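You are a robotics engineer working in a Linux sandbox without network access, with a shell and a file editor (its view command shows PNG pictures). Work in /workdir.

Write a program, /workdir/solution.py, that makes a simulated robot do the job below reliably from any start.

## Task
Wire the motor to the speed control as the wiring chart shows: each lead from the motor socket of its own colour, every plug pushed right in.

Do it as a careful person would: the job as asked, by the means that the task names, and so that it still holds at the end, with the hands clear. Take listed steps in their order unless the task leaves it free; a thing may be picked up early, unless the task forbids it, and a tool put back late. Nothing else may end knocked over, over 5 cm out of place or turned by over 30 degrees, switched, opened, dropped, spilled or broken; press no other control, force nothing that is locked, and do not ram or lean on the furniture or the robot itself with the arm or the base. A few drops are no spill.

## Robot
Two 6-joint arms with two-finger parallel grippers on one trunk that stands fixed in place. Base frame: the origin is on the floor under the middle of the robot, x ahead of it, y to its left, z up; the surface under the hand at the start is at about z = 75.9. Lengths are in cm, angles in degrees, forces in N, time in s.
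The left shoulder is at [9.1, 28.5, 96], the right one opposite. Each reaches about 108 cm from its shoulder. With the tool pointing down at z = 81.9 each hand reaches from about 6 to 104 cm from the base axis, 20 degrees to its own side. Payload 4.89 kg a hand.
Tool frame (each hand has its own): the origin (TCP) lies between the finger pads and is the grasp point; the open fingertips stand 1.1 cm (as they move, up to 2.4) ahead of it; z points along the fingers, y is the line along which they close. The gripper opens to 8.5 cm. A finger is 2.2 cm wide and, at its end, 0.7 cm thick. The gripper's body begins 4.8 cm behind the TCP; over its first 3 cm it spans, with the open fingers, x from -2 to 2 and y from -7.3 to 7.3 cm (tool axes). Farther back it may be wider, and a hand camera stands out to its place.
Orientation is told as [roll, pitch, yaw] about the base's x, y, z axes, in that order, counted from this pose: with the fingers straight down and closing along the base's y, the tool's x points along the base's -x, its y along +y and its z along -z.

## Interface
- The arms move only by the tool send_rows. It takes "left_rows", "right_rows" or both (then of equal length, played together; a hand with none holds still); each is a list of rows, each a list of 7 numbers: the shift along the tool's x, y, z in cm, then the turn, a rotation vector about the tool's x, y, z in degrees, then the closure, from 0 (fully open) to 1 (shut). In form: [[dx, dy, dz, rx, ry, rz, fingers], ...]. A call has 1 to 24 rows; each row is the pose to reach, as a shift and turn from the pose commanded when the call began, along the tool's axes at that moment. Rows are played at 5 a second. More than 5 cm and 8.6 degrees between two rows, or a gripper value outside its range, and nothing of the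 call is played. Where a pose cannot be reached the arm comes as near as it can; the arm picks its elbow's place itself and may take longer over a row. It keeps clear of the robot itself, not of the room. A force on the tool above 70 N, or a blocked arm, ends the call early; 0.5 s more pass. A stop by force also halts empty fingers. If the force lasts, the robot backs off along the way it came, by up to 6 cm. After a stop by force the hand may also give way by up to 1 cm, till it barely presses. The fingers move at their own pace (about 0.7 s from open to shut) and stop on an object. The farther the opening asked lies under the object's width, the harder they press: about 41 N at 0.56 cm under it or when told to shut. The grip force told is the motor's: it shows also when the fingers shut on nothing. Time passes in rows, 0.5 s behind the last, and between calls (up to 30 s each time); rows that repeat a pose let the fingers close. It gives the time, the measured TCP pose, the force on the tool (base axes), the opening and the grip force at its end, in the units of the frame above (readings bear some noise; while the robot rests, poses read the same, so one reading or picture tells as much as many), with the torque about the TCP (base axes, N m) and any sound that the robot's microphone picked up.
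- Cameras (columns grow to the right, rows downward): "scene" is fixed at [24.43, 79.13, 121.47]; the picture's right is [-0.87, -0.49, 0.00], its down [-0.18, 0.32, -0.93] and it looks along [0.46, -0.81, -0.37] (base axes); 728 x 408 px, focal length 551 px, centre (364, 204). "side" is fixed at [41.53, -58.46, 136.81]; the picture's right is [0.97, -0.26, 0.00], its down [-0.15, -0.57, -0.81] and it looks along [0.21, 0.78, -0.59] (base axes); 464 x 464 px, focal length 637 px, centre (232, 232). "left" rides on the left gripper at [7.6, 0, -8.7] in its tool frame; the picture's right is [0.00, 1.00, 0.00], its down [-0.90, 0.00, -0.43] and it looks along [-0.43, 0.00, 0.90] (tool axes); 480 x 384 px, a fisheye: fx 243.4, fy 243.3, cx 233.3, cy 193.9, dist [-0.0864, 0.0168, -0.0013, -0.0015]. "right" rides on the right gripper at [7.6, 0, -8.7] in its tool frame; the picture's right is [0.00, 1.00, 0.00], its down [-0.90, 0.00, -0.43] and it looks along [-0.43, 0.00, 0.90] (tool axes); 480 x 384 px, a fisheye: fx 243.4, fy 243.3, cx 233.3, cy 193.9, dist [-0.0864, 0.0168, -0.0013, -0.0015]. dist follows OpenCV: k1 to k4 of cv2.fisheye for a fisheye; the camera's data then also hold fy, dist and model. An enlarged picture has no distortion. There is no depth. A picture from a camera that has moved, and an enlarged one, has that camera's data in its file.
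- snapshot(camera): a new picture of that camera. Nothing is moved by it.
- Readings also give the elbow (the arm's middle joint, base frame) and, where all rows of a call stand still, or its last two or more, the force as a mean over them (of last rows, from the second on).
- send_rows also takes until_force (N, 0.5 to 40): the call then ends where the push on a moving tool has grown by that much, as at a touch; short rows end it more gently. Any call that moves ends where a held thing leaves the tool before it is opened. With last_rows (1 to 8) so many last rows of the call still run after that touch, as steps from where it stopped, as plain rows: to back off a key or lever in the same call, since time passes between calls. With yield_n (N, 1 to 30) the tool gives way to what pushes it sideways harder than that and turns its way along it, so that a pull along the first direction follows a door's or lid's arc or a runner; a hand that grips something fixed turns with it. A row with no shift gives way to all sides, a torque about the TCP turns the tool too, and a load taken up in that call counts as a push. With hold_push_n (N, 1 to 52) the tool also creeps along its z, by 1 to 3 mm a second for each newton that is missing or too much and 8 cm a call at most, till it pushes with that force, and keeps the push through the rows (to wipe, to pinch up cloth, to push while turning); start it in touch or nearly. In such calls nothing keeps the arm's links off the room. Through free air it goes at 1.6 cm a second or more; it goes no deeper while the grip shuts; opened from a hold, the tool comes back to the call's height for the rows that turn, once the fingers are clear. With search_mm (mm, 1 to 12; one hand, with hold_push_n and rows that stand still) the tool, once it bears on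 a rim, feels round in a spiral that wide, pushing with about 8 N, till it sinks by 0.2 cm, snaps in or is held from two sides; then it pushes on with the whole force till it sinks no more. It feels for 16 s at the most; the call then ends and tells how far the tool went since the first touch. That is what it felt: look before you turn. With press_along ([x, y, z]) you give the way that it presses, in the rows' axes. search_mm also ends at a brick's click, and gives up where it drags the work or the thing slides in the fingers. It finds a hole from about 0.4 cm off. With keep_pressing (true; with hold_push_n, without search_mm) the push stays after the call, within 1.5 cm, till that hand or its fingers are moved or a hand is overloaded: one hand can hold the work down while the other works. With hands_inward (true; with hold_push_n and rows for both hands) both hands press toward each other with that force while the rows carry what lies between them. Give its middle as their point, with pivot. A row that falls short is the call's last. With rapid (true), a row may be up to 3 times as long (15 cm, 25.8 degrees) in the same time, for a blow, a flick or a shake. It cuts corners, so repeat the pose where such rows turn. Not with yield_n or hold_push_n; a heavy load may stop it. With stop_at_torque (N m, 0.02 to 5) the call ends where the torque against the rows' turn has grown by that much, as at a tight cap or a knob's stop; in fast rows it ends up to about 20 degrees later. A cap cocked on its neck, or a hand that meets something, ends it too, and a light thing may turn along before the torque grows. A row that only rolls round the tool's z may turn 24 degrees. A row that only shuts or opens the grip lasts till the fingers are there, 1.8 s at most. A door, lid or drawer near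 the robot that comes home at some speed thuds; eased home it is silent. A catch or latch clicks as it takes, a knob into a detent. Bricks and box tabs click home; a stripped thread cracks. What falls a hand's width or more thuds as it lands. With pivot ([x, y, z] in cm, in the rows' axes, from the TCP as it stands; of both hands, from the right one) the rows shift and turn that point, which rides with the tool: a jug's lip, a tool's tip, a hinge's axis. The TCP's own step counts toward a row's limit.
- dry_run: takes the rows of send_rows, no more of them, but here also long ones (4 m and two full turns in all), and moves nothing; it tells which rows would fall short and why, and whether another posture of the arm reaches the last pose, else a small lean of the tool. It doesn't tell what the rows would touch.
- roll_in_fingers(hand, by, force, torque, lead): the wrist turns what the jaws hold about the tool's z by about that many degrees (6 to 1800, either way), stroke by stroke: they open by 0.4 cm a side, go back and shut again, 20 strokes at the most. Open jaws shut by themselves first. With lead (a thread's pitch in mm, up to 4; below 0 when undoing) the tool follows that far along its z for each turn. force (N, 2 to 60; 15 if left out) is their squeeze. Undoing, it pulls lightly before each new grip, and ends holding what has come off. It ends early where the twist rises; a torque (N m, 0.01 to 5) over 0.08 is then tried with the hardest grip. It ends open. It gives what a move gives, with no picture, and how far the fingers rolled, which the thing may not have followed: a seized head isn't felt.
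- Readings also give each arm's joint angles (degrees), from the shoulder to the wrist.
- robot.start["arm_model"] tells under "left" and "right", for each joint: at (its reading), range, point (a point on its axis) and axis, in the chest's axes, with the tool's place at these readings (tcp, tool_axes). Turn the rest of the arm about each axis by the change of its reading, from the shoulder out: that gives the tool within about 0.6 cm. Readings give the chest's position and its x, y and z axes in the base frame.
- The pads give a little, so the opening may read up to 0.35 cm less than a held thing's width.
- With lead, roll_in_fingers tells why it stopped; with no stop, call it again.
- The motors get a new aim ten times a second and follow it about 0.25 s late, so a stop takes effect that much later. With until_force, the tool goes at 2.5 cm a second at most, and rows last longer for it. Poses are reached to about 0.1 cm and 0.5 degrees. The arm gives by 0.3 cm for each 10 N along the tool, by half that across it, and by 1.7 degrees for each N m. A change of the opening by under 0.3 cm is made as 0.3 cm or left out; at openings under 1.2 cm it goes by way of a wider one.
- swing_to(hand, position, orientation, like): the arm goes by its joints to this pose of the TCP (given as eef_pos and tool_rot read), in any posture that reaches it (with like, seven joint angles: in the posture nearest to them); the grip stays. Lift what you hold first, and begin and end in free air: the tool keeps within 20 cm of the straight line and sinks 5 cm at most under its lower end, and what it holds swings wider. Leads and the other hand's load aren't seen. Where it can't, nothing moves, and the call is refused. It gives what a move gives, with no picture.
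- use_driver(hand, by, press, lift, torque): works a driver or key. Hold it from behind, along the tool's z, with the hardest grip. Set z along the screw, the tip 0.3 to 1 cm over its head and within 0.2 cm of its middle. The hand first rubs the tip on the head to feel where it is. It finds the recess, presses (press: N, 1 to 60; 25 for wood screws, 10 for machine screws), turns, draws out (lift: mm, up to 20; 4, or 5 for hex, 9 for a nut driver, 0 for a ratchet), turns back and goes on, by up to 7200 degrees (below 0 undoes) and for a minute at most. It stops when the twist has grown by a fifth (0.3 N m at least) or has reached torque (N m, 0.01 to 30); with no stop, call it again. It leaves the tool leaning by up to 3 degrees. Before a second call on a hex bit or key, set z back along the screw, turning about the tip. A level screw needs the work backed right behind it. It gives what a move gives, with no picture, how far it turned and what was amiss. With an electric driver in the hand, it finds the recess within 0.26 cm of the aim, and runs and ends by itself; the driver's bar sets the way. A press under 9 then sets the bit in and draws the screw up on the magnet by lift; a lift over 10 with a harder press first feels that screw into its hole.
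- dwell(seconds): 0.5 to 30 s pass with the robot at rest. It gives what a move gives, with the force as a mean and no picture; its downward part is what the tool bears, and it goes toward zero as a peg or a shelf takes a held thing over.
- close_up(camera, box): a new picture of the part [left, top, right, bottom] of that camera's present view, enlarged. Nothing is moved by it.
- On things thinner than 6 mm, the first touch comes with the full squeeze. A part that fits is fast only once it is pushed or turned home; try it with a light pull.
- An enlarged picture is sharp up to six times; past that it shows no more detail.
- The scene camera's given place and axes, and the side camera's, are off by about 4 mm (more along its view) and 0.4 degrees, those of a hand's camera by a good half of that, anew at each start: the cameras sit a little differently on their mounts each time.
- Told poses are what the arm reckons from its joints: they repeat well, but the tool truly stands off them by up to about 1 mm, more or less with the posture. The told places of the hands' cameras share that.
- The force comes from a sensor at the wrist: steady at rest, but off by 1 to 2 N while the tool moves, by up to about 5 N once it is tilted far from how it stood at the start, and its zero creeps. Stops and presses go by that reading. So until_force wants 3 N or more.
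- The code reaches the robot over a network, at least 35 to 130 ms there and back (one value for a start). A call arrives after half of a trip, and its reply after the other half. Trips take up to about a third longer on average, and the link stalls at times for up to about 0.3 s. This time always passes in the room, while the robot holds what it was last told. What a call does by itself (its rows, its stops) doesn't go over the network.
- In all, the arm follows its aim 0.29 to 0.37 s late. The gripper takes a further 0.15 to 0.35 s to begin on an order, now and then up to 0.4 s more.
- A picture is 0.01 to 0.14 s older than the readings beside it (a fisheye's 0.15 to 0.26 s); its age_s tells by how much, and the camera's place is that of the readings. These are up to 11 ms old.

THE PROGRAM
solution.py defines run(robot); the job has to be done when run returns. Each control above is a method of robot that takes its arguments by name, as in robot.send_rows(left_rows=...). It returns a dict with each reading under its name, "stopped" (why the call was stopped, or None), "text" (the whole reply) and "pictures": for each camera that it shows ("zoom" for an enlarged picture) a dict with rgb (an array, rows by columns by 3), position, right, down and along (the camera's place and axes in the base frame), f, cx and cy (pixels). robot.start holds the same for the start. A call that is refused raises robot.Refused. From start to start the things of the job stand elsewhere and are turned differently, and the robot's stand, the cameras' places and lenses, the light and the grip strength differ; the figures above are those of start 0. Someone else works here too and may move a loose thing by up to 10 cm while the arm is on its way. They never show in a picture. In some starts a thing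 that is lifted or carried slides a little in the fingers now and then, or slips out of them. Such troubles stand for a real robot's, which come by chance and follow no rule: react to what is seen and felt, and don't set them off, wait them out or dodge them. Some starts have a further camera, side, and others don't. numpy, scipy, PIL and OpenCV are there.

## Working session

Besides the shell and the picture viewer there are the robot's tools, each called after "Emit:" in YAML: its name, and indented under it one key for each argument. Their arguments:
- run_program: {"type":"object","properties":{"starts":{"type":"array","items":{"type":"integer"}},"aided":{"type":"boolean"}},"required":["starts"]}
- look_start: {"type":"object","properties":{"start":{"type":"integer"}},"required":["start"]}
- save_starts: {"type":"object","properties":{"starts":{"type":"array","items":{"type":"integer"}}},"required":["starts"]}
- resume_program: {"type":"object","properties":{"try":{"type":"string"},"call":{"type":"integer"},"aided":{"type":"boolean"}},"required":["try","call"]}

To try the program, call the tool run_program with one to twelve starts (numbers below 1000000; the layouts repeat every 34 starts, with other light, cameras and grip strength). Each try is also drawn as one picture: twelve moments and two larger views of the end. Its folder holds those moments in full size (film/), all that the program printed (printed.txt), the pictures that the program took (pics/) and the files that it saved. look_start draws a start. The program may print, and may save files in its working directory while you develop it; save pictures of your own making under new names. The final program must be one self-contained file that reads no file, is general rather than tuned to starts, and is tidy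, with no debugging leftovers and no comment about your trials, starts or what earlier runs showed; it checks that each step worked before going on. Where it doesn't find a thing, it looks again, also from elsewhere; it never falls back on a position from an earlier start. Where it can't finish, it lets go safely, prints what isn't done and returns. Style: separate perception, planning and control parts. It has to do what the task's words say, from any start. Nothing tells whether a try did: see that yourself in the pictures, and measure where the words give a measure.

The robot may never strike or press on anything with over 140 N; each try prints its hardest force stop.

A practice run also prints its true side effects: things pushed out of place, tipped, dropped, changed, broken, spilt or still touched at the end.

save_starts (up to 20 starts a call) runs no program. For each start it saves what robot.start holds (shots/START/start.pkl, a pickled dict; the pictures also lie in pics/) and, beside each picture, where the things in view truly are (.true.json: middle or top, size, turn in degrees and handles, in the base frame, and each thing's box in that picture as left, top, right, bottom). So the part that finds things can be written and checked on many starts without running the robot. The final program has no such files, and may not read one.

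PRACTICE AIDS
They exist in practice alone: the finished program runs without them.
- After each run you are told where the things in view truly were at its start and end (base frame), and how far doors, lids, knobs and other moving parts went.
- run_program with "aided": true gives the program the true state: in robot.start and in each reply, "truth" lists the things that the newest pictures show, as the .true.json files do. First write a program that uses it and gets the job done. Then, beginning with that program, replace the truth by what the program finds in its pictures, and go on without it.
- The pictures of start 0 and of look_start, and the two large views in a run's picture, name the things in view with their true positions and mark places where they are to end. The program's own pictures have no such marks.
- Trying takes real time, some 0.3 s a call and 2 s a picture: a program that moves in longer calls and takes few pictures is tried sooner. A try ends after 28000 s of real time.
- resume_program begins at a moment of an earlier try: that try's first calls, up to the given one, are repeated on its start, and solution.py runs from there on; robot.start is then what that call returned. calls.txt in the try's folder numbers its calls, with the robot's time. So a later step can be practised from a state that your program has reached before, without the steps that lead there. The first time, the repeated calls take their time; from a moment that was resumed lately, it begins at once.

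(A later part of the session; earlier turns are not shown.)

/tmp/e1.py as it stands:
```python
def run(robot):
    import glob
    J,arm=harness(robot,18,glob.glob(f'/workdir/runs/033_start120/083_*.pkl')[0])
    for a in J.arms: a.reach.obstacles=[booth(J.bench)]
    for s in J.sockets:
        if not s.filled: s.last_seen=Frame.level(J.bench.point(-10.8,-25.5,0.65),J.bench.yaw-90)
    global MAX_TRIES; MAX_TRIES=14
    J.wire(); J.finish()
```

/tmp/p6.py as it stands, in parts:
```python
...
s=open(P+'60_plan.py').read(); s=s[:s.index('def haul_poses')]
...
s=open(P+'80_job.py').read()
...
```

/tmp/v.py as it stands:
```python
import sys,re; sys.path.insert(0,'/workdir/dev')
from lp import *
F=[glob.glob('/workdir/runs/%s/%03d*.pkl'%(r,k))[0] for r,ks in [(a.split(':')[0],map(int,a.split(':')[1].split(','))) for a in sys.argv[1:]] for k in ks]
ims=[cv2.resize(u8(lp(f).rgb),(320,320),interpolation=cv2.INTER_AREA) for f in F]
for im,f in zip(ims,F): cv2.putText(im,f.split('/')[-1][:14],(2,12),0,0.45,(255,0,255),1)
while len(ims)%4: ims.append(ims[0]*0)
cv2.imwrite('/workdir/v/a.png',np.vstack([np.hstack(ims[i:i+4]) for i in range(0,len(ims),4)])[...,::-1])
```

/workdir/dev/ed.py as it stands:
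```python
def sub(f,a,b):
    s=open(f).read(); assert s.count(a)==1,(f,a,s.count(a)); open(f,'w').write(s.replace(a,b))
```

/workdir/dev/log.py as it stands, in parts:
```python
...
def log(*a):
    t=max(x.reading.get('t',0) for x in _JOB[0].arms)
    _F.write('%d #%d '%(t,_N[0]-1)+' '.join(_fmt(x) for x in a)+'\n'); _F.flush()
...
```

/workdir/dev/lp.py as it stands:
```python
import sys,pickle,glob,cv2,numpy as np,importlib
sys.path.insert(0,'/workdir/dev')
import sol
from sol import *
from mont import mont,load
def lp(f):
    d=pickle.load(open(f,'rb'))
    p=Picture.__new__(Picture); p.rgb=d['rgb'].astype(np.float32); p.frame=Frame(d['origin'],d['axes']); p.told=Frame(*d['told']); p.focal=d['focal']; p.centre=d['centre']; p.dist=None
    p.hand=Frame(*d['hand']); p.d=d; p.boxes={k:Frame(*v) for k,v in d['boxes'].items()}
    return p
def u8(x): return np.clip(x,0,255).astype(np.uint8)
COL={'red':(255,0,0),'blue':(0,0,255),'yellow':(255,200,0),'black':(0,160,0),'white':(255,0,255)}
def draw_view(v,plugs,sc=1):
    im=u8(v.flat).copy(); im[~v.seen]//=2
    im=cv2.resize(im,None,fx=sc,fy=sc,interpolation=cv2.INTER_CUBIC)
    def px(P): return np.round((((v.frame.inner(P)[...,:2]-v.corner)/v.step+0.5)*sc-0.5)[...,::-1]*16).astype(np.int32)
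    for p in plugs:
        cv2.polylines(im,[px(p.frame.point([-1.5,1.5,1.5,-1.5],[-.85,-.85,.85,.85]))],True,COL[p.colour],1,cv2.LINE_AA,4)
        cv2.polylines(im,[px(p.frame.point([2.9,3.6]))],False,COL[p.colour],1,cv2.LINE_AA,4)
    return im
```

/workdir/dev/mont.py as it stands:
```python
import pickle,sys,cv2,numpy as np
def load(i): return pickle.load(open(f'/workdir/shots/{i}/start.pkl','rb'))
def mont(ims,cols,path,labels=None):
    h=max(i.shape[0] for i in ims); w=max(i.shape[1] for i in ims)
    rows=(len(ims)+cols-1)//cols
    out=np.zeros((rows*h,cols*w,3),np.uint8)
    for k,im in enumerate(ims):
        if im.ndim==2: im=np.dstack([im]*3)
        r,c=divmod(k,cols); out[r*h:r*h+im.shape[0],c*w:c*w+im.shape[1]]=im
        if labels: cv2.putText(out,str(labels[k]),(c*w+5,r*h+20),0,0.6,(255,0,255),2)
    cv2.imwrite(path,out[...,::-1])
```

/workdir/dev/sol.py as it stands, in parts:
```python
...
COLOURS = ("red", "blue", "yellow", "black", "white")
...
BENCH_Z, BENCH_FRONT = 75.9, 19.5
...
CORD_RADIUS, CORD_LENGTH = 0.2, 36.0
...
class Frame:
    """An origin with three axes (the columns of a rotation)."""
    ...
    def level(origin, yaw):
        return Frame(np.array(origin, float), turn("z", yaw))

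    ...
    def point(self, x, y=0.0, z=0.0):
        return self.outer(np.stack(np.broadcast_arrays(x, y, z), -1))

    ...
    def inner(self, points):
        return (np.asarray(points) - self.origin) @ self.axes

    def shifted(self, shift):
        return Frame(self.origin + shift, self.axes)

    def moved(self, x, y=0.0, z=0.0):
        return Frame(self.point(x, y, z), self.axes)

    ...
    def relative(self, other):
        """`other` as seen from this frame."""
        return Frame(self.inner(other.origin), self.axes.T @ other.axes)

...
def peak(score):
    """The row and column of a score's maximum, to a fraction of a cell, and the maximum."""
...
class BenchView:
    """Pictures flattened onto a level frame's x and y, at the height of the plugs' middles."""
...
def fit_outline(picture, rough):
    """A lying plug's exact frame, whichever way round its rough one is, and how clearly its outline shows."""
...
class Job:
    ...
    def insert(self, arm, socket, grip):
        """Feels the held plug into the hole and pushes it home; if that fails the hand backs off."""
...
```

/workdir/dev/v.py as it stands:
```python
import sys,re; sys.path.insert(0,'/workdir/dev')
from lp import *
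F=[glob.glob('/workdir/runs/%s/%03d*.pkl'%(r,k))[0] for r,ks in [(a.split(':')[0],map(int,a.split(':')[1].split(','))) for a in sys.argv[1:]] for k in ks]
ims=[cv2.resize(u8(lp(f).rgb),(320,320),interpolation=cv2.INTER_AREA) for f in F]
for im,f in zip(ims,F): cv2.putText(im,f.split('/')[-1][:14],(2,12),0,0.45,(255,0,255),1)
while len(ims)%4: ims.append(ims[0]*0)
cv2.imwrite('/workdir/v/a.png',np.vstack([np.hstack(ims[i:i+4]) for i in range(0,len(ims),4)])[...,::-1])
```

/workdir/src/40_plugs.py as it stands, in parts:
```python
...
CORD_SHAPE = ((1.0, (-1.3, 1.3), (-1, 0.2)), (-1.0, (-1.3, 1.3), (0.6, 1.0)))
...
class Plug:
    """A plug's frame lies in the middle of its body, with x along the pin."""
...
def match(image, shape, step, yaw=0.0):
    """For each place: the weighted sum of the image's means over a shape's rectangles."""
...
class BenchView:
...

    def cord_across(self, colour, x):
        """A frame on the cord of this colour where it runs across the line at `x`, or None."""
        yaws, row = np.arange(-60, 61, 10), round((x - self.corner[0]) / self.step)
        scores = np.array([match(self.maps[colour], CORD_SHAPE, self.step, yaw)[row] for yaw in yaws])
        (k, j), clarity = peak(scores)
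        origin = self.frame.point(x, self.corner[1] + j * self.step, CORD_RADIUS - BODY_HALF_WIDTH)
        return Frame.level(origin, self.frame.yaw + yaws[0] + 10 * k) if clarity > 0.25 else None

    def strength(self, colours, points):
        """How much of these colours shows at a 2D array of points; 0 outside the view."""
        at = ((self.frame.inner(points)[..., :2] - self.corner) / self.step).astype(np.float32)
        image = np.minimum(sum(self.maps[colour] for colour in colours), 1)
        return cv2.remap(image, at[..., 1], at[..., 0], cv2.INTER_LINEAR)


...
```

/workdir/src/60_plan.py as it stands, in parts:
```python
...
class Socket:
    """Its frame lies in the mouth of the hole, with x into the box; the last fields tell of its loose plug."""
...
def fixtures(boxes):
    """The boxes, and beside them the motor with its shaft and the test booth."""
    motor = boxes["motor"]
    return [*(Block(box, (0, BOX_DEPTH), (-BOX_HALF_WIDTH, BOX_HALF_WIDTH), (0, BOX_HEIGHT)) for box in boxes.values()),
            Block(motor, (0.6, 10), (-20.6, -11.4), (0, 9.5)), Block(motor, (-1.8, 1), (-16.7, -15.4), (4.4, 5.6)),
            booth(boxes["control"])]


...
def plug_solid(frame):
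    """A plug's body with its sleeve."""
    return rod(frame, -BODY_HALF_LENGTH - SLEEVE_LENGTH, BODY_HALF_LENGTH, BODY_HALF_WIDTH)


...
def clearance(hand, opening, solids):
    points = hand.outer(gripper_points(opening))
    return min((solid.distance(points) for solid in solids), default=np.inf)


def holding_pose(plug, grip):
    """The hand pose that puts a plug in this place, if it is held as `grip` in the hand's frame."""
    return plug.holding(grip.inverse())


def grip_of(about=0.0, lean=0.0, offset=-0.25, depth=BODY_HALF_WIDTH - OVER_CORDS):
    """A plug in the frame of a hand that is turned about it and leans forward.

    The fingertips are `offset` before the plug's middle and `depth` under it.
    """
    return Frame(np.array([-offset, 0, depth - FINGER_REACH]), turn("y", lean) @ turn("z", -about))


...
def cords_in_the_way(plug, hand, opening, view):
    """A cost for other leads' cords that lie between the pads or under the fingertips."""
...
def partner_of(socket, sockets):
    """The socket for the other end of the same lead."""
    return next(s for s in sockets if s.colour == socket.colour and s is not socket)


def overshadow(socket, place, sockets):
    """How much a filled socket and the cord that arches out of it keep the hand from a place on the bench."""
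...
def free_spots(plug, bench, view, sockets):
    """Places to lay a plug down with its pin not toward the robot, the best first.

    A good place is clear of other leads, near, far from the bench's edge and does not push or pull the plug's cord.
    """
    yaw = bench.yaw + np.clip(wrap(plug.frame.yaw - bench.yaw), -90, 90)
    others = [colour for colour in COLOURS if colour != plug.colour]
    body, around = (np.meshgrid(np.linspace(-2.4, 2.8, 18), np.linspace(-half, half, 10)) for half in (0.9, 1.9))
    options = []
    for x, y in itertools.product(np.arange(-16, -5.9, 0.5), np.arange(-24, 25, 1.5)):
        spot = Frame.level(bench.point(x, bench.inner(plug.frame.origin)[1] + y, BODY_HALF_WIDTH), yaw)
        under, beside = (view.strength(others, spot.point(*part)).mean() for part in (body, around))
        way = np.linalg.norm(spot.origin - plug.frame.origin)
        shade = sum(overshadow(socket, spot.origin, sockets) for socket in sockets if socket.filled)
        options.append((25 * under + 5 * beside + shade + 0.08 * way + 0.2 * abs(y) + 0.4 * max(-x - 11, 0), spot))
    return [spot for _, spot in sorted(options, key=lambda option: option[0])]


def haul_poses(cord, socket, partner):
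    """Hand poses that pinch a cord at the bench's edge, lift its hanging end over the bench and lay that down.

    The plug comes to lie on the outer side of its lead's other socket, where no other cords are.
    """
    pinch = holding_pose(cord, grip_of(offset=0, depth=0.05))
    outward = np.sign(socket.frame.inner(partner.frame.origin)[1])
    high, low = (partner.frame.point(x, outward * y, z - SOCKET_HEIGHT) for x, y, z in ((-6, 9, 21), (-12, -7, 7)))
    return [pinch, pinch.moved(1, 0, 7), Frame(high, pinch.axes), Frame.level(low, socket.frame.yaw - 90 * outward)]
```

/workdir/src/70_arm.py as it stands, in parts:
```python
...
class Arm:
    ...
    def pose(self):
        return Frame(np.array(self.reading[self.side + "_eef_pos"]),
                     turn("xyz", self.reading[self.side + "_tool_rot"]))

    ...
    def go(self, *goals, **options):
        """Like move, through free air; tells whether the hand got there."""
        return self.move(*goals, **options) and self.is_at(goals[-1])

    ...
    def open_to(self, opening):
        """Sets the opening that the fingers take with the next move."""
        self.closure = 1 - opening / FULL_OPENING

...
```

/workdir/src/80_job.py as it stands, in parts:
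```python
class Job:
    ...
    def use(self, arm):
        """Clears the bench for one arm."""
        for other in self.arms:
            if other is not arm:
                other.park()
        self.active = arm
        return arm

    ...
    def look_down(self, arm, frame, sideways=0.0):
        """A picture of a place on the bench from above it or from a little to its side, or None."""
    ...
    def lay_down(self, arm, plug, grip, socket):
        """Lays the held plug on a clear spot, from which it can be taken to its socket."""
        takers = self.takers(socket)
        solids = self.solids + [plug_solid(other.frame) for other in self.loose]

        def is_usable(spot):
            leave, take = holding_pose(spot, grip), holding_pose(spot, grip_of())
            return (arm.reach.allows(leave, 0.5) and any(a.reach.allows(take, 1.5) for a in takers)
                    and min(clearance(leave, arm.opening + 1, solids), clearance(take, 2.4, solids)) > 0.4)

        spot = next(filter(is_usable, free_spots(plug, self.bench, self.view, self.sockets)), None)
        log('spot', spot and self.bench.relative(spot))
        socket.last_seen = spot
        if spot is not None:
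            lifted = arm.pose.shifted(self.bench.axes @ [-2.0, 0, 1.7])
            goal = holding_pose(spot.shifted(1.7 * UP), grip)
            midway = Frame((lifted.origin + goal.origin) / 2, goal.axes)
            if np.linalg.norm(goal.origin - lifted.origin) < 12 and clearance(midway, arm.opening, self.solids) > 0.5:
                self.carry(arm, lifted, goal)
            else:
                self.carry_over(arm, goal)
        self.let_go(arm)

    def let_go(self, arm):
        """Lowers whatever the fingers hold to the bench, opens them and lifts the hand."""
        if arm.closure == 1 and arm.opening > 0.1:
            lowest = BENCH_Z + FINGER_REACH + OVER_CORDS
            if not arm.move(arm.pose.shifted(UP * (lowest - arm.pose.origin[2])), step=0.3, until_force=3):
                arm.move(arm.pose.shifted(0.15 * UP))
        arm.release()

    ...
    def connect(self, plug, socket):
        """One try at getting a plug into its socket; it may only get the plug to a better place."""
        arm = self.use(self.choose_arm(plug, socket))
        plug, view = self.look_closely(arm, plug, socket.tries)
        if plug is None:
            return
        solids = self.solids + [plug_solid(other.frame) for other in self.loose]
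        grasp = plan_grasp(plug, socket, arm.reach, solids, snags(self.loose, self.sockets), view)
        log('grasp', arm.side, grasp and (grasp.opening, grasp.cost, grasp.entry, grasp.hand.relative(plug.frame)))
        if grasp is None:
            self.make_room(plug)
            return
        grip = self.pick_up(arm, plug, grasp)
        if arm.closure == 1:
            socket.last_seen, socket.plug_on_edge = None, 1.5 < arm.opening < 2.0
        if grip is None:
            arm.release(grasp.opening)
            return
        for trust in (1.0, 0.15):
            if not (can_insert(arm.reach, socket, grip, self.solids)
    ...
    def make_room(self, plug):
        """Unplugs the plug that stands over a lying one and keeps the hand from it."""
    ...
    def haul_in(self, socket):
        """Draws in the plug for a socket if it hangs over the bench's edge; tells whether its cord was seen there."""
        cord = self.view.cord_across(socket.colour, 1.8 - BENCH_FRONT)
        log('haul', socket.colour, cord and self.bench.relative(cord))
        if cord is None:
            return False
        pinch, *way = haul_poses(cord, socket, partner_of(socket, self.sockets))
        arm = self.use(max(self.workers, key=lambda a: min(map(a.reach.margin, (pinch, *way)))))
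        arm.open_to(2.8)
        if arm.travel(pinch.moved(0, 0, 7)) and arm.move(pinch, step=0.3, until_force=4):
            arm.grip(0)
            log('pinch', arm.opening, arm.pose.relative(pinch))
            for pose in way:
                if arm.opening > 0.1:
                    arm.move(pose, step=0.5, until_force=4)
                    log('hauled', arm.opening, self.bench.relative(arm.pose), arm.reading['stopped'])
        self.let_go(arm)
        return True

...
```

```bash
cd /workdir; cp -r src /tmp/src_v8; cat > /tmp/w.py <<'E'
import sys; sys.path.insert(0,'/workdir/dev')
from lp import *
ims=[]
for run,k,col,g in (('034_start120',22,'white',(-10.9,-25.3,-86)),('034_start120',29,'white',(-5.6,-23.7,-52)),('034_start120',64,'white',(-8.6,-24.9,-69)),('034_start120',100,'white',(-5.1,-24.4,-59)),('024_start85',204,'black',None),('024_start88',221,'black',None),('020_start57',42,'black',None),('033_start117',99,'white',(-11.6,-25.5,-73))):
    p=lp(glob.glob('/workdir/runs/%s/%03d*.pkl'%(run,k))[0]); b=p.boxes['control']
    fr=Frame.level(b.point(g[0],g[1],0.65),b.yaw+g[2]) if g else fit_outline(p,Frame(*p.d['note']['plug'][1:]))[0]
    v=BenchView([p],fr,(-11,7),(-7,7),0.08,[])
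    ims.append(np.vstack([u8(v.flat),u8(np.dstack([v.maps[col]*255]*3))]))
cv2.imwrite('/workdir/v/a.png',np.hstack(ims)[...,::-1])
E
rm -f v/a.png; python3 /tmp/w.py
```

```text
(no output)
```

View /workdir/v/a.png

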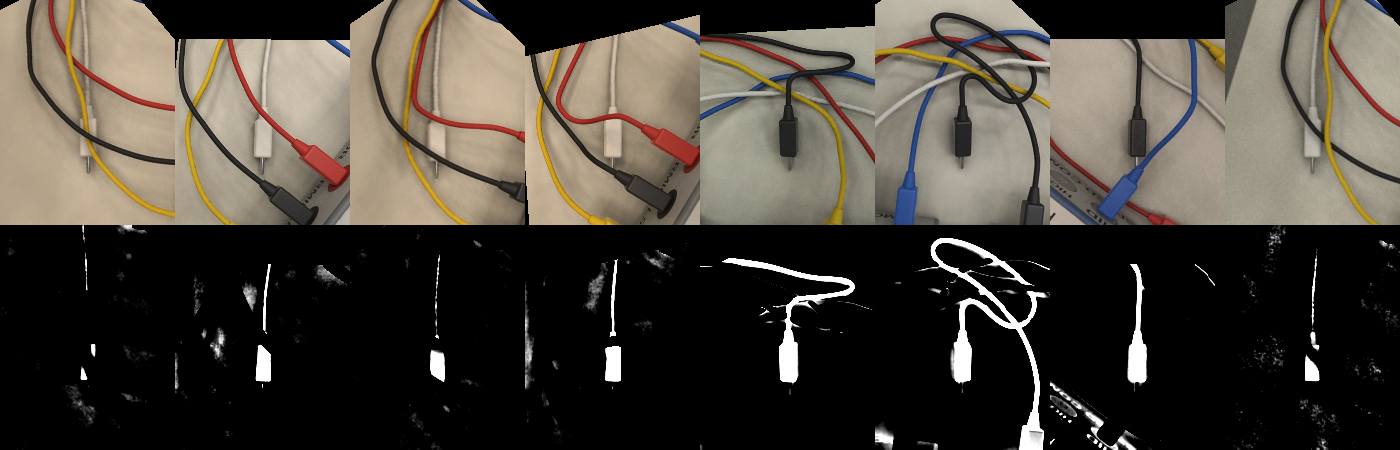

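```bash
cd /workdir; cat > /tmp/e.py <<'E'
import sys; sys.path.insert(0,'/workdir/dev')
from ed import sub
Q,P,L,J,A='src/20_picture.py','src/40_plugs.py','src/60_plan.py','src/80_job.py','src/70_arm.py'
sub(L,'''        options.append((25 * under + 5 * beside + shade + 0.08 * way + 0.2 * abs(y) + 0.4 * max(-x - 11, 0), spot))
''','''        strain = sum(max(np.linalg.norm(spot.origin - anchor) - CORD_LENGTH + 2, 0) for anchor in anchors)
        options.append((25 * under + 5 * beside + shade + 2 * strain + 0.08 * way + 0.2 * abs(y)
                        + 0.4 * max(-x - 11, 0), spot))
''')
sub(L,'''    body, around = (np.meshgrid''','''    anchors = [s.frame.point(-5) for s in sockets if s.filled and s.colour == plug.colour]
    body, around = (np.meshgrid''')
sub(L,'''def haul_poses(''','''def is_buried(plug, view, sockets):
    """Whether cords that are plugged in arch over a plug."""
    others = [colour for colour in COLOURS if colour != plug.colour]
    shown = view.strength(others, plug.frame.point(*np.meshgrid(np.linspace(-2, 2, 20), np.linspace(-2, 2, 20))))
    shade = sum(overshadow(s, plug.frame.origin, sockets) for s in sockets if s.filled and s.colour != plug.colour)
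    log('buried', shown.mean(), shade)
    return shown.mean() > 0.08 and shade > 1.5


def draw_poses(plug, reach, solids, view):
    """Hand poses that pinch a plug's cord where it lies free and draw the plug back to there, or None."""
    options = []
    for back, about in itertools.product(np.arange(4.0, 9.1, 0.5), (0, 180)):
        cord = view.cord_across(plug.colour, -back, 0.4 * back)
        if cord is not None:
            pinch = holding_pose(cord, grip_of(about, offset=0, depth=0.05))
            poses = [pinch, pinch.shifted(cord.axes @ [-1, 0, 1]), pinch.shifted(cord.axes @ [-back, 0, 1.5])]
            if all(reach.allows(pose) and clearance(pose, 1.9, solids) > 0.2 for pose in poses):
                options.append((cords_in_the_way(plug, pinch, 1.9, view) + 0.03 * back + 0.001 * about, poses))
    cost, poses = min(options, key=lambda option: option[0], default=(np.inf, None))
    log('draw', cost, poses and plug.frame.relative(poses[0]))
    return poses if cost < 1.0 else None


def haul_poses(''')
sub(P,'''    def cord_across(self, colour, x):
        """A frame on the cord of this colour where it runs across the line at `x`, or None."""
        yaws, row = np.arange(-60, 61, 10), round((x - self.corner[0]) / self.step)
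        scores = np.array([match(self.maps[colour], CORD_SHAPE, self.step, yaw)[row] for yaw in yaws])
        (k, j), clarity = peak(scores)
''','''    def cord_across(self, colour, x, within=np.inf):
        """A frame on the cord of this colour where it runs across the line at `x`, `within` of the axis, or None."""
        yaws, row = np.arange(-60, 61, 10), round((x - self.corner[0]) / self.step)
        scores = np.array([match(self.maps[colour], CORD_SHAPE, self.step, yaw)[row] for yaw in yaws])
        (k, j), clarity = peak(scores * (np.abs(self.corner[1] + self.step * np.arange(scores.shape[1])) < within))
''')
sub(J,'''        pinch, *way = haul_poses(cord, socket, partner_of(socket, self.sockets))
        arm = self.use(max(self.workers, key=lambda a: min(map(a.reach.margin, (pinch, *way)))))
        arm.open_to(2.8)
        if arm.travel''','''        poses = haul_poses(cord, socket, partner_of(socket, self.sockets))
        self.pull_cord(self.use(max(self.workers, key=lambda a: min(map(a.reach.margin, poses)))), 2.8, *poses)
        return True

    def draw_out(self, arm, plug, socket):
        """Draws a plug out from under other cords by its own; tells whether a free part of that was seen."""
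        picture = self.look_down(arm, plug.frame.moved(-5))
        if picture is None:
            return False
        view = BenchView([picture], plug.frame, (-11, 0), (-6, 6), 0.08, self.solids)
        poses = draw_poses(plug, arm.reach, self.solids, view)
        if poses is not None:
            self.pull_cord(arm, 1.9, *poses)
            socket.last_seen = plug.frame.shifted((arm.pose.origin - poses[0].origin) * [1, 1, 0])
        return poses is not None

    def pull_cord(self, arm, opening, pinch, *way):
        """Pinches a lying cord, takes it gently along a way and lets it go."""
        arm.open_to(opening)
        if arm.travel''')
sub(J,'''        self.let_go(arm)
        return True

    # ---------------------------------------------------------------- the whole''','''        self.let_go(arm)

    # ---------------------------------------------------------------- the whole''')
sub(J,'''        if grasp is None:
            self.make_room(plug)
''','''        if ((grasp is None or grasp.cost > 5 or socket.tries > 1) and socket.tries % 3 != 2
                and is_buried(plug, view, self.sockets) and self.draw_out(arm, plug, socket)):
            return
        if grasp is None:
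            self.make_room(plug)
''')
E
python3 /tmp/e.py; python3 dev/build.py dev/log.py dev/exph.py /tmp/e1.py; cat > /tmp/w.py <<'E'
import sys; sys.path.insert(0,'/workdir/dev')
from lp import *
import time
class R:
    def allows(s,p,x=0): return True
for run,k,col,g in (('034_start120',22,'white',(-10.9,-25.3,-86)),('034_start120',29,'white',(-5.6,-23.7,-52)),('034_start120',64,'white',(-8.6,-24.9,-69)),('034_start120',100,'white',(-5.1,-24.4,-59)),('020_start57',42,'black',None),('033_start117',99,'white',(-11.6,-25.5,-73))):
    p=lp(glob.glob('/workdir/runs/%s/%03d*.pkl'%(run,k))[0]); b=p.boxes['control']
    fr=Frame.level(b.point(g[0],g[1],0.65),b.yaw+g[2]) if g else fit_outline(p,Frame(*p.d['note']['plug'][1:]))[0]
    S=[Socket(bx,c,Frame(o,a),f) for bx,c,o,a,f in p.d['sockets']]; solids=fixtures(p.boxes)+[plug_solid(s.seat) for s in S if s.filled]
    v=BenchView([p],fr,(-11,7),(-7,7),0.08,solids); pl=Plug(col,fr,1); t=time.time()
    r=draw_poses(pl,R(),solids,v)
    print(run,k,is_buried(pl,v,S),r and fr.inner(r[0].origin).round(1),round(time.time()-t,2))
E
python3 /tmp/w.py
```

```text
034_start120 22 True None 0.44
034_start120 29 True [-6.   0.3  1.8] 0.49
034_start120 64 True None 0.44
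034_start120 100 True [-4.  -0.   1.8] 0.5
020_start57 42 False [-4.   0.   1.9] 0.48
033_start117 99 True [-5.   0.   1.9] 0.5
```

```bash
cd /workdir; sed -i 's/return poses if cost < 1.0 else None/return poses if cost < 2.5 else None/' src/60_plan.py; python3 dev/build.py dev/log.py dev/exph.py /tmp/e1.py; python3 /tmp/w.py
```

```text
034_start120 22 True None 0.46
034_start120 29 True [-6.   0.3  1.8] 0.48
034_start120 64 True None 0.43
034_start120 100 True [-4.  -0.   1.8] 0.5
020_start57 42 False [-4.   0.   1.9] 0.49
033_start117 99 True [-5.   0.   1.9] 0.49
```

Emit:
resume_program:
  try: "033_start120"
  call: 232

```text
start 120: the program ran to its end; ended at 893 s after 254 calls; force stops 0; side effects: none; picture: runs/035_start120/film.png
truly, at the start (base frame, cm): yellow patch lead middle [63.3, -10.1, 76.2]; yellow plug middle [63.6, 10.4, 76.5], turned 68.0 degrees; yellow plug middle [62.9, -30.6, 76.5], turned -86.0 degrees; white patch lead middle [66.8, 4.5, 76.2]; white plug middle [67.0, 25.0, 76.5], turned 74.0 degrees; white plug middle [66.5, -16.0, 76.5], turned -95.0 degrees; black patch lead middle [61.2, -1.5, 76.2]; black plug middle [61.3, 19.0, 76.5], turned 79.0 degrees; black plug middle [60.9, -22.0, 76.5], turned -88.0 degrees; blue patch lead middle [75.9, 10.4, 76.2]; blue plug middle [79.1, 30.7, 76.5], turned 117.0 degrees; blue plug middle [74.1, -10.0, 76.5], turned -118.0 degrees; red patch lead middle [71.5, -7.9, 76.2]; red plug middle [73.6, 12.5, 76.5], turned 90.0 degrees; red plug middle [69.6, -28.3, 76.5], turned -101.0 degrees
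truly, at the end (base frame, cm): yellow patch lead middle [67.4, -7.4, 79.0]; yellow plug middle [76.2, 5.9, 79.9], turned 101.0 degrees; yellow plug middle [76.0, -20.7, 79.9], turned -97.0 degrees; white patch lead middle [61.0, 13.4, 73.9]; white plug middle [76.2, 16.7, 79.9], turned 141.0 degrees; white plug middle [55.8, 12.4, 57.2], turned -156.0 degrees; black patch lead middle [65.9, -8.0, 79.4]; black plug middle [76.2, 2.3, 79.9], turned -14.0 degrees; black plug middle [76.1, -17.1, 79.9], turned 135.0 degrees; blue patch lead middle [67.9, 6.0, 78.6]; blue plug middle [76.2, 13.1, 79.9], turned -114.0 degrees; blue plug middle [76.2, -6.3, 79.9], turned 94.0 degrees; red patch lead middle [67.1, -2.7, 77.6]; red plug middle [76.2, 9.5, 79.9], turned -92.0 degrees; red plug middle [76.2, -13.5, 79.9], turned -172.0 degrees
truly, parts that move: meter switch turns from 0 (shut) to 90 (open) degrees: 0 at the start, 0 to 0 on the way, 0 at the end
Not done: the white lead is not plugged into the motor box.
```

```bash
cd /workdir; cut -c1-150 runs/035_start120/log.txt | grep -v "plugs \|carry\|hidden\|close"
```

```text
475 #6 NEXT  [whi -10.8 -25.5 -90 0.65] motor 0
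480 #7 outline [whi -10.9 -25.2 -86 0.30] 1.07
500 #14 haul white None
516 #21 NEXT  [whi -10.8 -25.5 -90 0.65] motor 1
522 #22 outline [whi -10.9 -25.2 -86 0.30] 1.07
525 #23 tilt -13.74 1.08 0.28
525 #23 grasp left [3.80 7.00 0.00 <[0.00 0.00 -2.52]|[0.00 0.00 -90.00]>]
525 #23 buried 0.22 4.71
527 #24 draw inf None
535 #24 down [0.02 0.01 -0.39] True
537 #24 grip 0.27 28.50
557 #31 NEXT  [whi -9.6 -25.5 -78 0.49] motor 2
562 #32 outline [whi -9.7 -25.5 -75 0.45] 1.35
565 #33 tilt 7.74 1.09 -0.41
565 #33 grasp left [2.40 3.32 -2.50 <[0.70 0.00 -2.22]|[-7.00 0.00 0.00]>]
575 #33 down [0.06 0.07 -0.02] False
577 #33 grip 1.32 28.70
584 #33 spot <[-7.50 -19.50 0.65]|[0.00 0.00 -75.89]>
611 #40 NEXT  [whi -7.5 -19.5 -75 0.65] motor 3
616 #41 outline [whi -7.5 -20.7 -81 0.30] 0.25
635 #48 NEXT  [whi -13.2 -21.1 -41 0.53] motor 4
640 #49 outline [whi -13.3 -21.1 -38 0.42] 1.44
642 #50 tilt 9.63 1.13 -0.40
642 #50 grasp left [3.80 7.71 0.00 <[0.30 0.00 -2.52]|[14.00 0.00 90.00]>]
642 #50 buried 0.22 4.06
644 #51 draw 0.22 <[-7.00 1.17 1.90]|[0.00 0.00 -32.10]>
655 #51 pinch 0.33 <[0.06 0.02 0.03]|[0.30 0.20 -0.09]>
656 #51 hauled 0.33 <[-18.43 -14.98 3.48]|[0.10 0.30 -70.50]> None
659 #51 hauled 0.33 <[-20.38 -9.31 3.92]|[0.10 0.40 -70.50]> None
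681 #58 NEXT  [whi -15.7 -14.6 -38 0.65] motor 5
685 #59 outline [whi -16.6 -14.6 153 0.30] 0.54
702 #66 NEXT  [whi -17.0 -17.5 -42 0.53] motor 6
705 #67 outline [whi -17.0 -17.5 -37 0.65] 1.41
708 #68 tilt -6.05 1.28 -0.41
708 #68 grasp left [2.40 2.03 0 <[0.70 0.00 -2.22]|[-7.00 0.00 -0.00]>]
708 #68 buried 0.12 3.13
710 #69 draw 0.14 <[-4.00 0.01 1.90]|[0.00 0.00 -5.34]>
720 #69 pinch 0.27 <[0.01 0.02 0.05]|[-0.30 0.20 0.07]>
721 #69 hauled 0.27 <[-20.95 -14.37 3.44]|[-0.00 0.10 -42.80]> None
723 #69 hauled 0.27 <[-23.03 -12.32 3.99]|[0.00 0.00 -43.30]> None
745 #76 NEXT  [whi -19.9 -14.8 -37 0.65] motor 7
748 #77 outline [whi -20.6 -13.7 -49 0.30] 0.30
765 #84 haul white <[-17.70 1.59 0.11]|[0.00 0.00 16.48]>
776 #84 pinch 0.27 <[0.03 0.03 -0.02]|[-0.00 0.10 -0.22]>
779 #84 hauled 0.27 <[-16.66 1.86 9.49]|[0.00 -0.10 16.20]> None
787 #84 hauled 0.27 <[-9.07 12.21 17.60]|[0.00 0.00 16.60]> stopped in row 11 (left hand): the force on the tool changed by as much as was asked; the 
795 #84 hauled 0.27 <[-12.05 0.10 7.11]|[-0.10 0.20 -90.00]> None
820 #91 haul white None
837 #98 NEXT  [whi -19.9 -14.8 -37 0.65] motor 8
840 #99 outline [whi -21.0 -14.1 -49 0.30] 0.37
857 #106 haul white None
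874 #113 NEXT  [whi -19.9 -14.8 -37 0.65] motor 9
877 #114 outline [whi -20.6 -14.7 -49 0.30] 0.32
881 #115 seats control [[-0.01 1.32] [-0.03 1.19] [-0.14 1.22] [-0.01 1.18] [0.03 1.09]]
889 #116 seats motor [[0.10 1.08] [0.13 1.30] [-0.13 1.27] [0.02 1.19]]
```

```bash
cd /workdir; rm -f v/a.png; python3 dev/v.py 035_start120:32,35,49,53,67,71,79,86; grep "#33 " runs/035_start120/log.txt | cut -c1-200
```

```text
565 #33 tilt 7.74 1.09 -0.41
565 #33 grasp left [2.40 3.32 -2.50 <[0.70 0.00 -2.22]|[-7.00 0.00 0.00]>]
575 #33 down [0.06 0.07 -0.02] False
577 #33 grip 1.32 28.70
584 #33 carry False 1.32 stopped in row 6 (left hand): the force on the tool changed by as much as was asked; the commanded pose now li
584 #33 spot <[-7.50 -19.50 0.65]|[0.00 0.00 -75.89]>
586 #33 carry False 1.32 stopped in row 5 (left hand): the force on the tool changed by as much as was asked; the commanded pose now li
```

View /workdir/v/a.png

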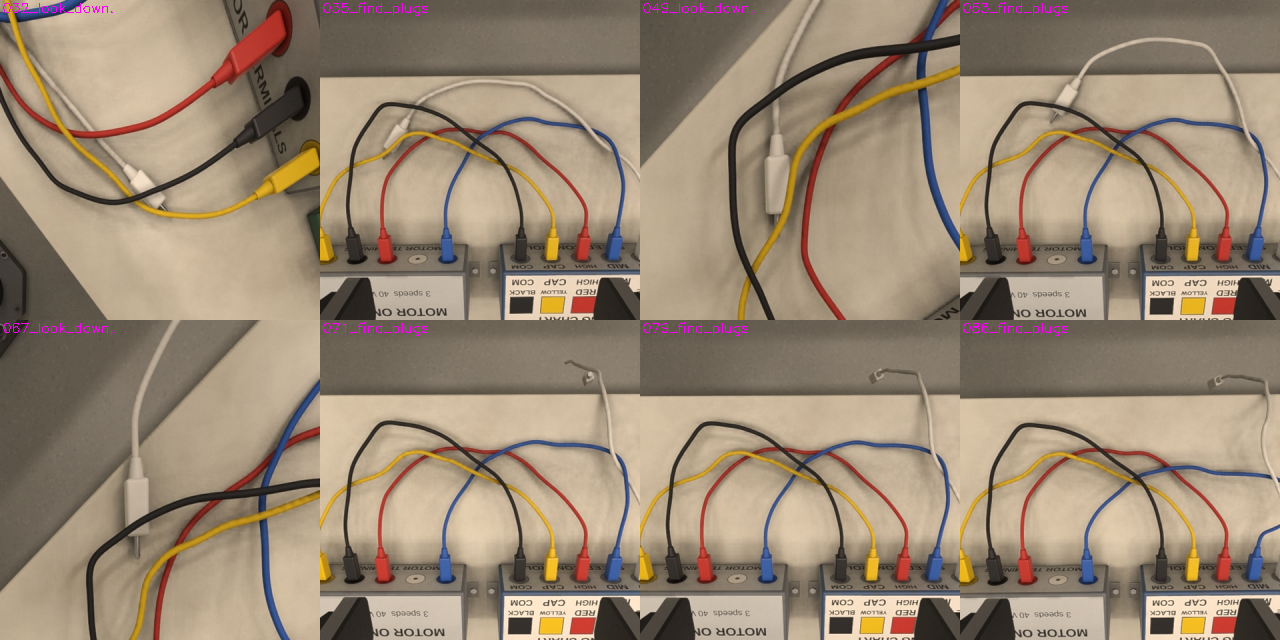

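```bash
cd /workdir; cp src/60_plan.py /tmp/plan_draw.py; rm -r src; cp -r /tmp/src_v8 src; cat > /tmp/e.py <<'E'
import sys; sys.path.insert(0,'/workdir/dev')
from ed import sub
Q,P,L,J,A='src/20_picture.py','src/40_plugs.py','src/60_plan.py','src/80_job.py','src/70_arm.py'
sub(L,'''        options.append((25 * under + 5 * beside + shade + 0.08 * way + 0.2 * abs(y) + 0.4 * max(-x - 11, 0), spot))
''','''        strain = sum(max(np.linalg.norm(spot.origin - anchor) - CORD_LENGTH + 2, 0) for anchor in anchors)
        options.append((25 * under + 5 * beside + shade + 2 * strain + 0.08 * way + 0.2 * abs(y)
                        + 0.4 * max(-x - 11, 0), spot))
''')
sub(L,'''    body, around = (np.meshgrid''','''    anchors = [s.frame.point(-5) for s in sockets if s.filled and s.colour == plug.colour]
    body, around = (np.meshgrid''')
E
python3 /tmp/e.py; python3 dev/build.py dev/log.py; cat > /tmp/w.py <<'E'
import sys; sys.path.insert(0,'/workdir/dev')
from lp import *
rows=[]
for run,ks in (('035_start120',(78,79,80)),('035_start120',(85,86,87))):
    P=[lp(glob.glob('/workdir/runs/%s/%03d*.pkl'%(run,k))[0]) for k in ks]; b=P[0].boxes['control']
    S=fixtures(P[0].boxes)+[plug_solid(Frame(o,a).moved(-1.5)) for _,c,o,a,f in P[0].d['sockets'] if f]
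    v=BenchView(P,b,(-24,2),(-26,35),0.15,S)
    for x in (-17.7,-17,-16):
        row=round((x+24)/0.15); sc=np.array([match(v.maps['white'],CORD_SHAPE,0.15,y)[row] for y in range(-60,61,10)]); print(x,peak(sc))
    rows.append(np.hstack([u8(v.flat),u8(np.dstack([v.maps['white']*255]*3))]))
cv2.imwrite('/workdir/v/a.png',cv2.resize(np.vstack(rows),None,fx=1.4,fy=1.4)[...,::-1])
E
rm -f v/a.png; python3 /tmp/w.py
```

```text
-17.7 (array([  7.81574136, 183.94139935]), 0.32247868180274963)
-17 (array([  7.35749167, 185.602007  ]), 0.396882027387619)
-16 (array([  7.33425066, 187.02502469]), 0.48064011335372925)
-17.7 (array([ 0.        , 62.76710193]), 0.11235569417476654)
-17 (array([  5.50783446, 197.79268809]), 0.22863082587718964)
-16 (array([  5.89867996, 197.778221  ]), 0.396820604801178)
```

View /workdir/v/a.png

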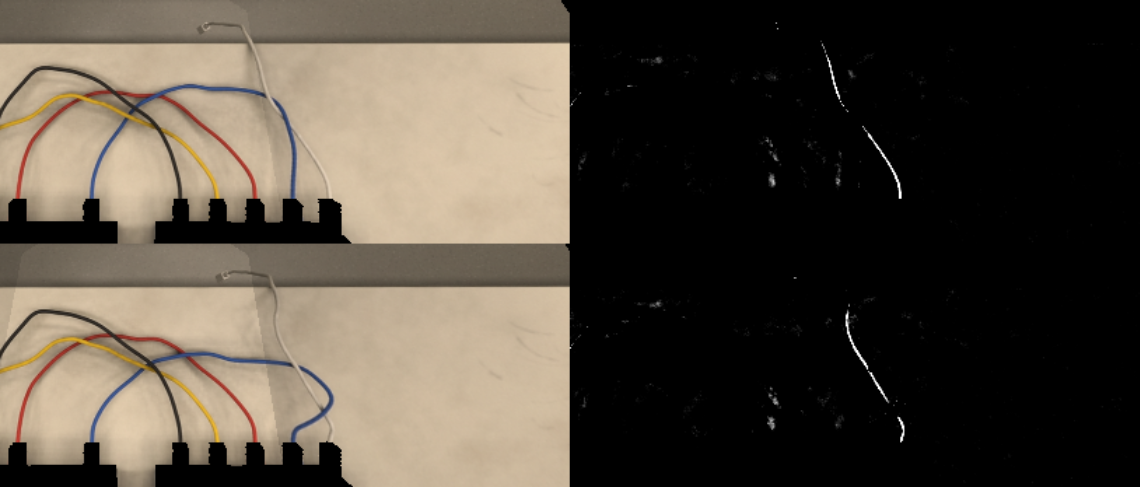

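```bash
cd /workdir; python3 - <<'E'
import sys; sys.path.insert(0,'/workdir/dev')
from ed import sub
sub('src/80_job.py',"1.8 - BENCH_FRONT)","1.8 + 0.8 * min(self.misses, 2) - BENCH_FRONT)")
E
python3 dev/build.py dev/log.py; cp -r src /tmp/src_v9
```

```text
(no output)
```

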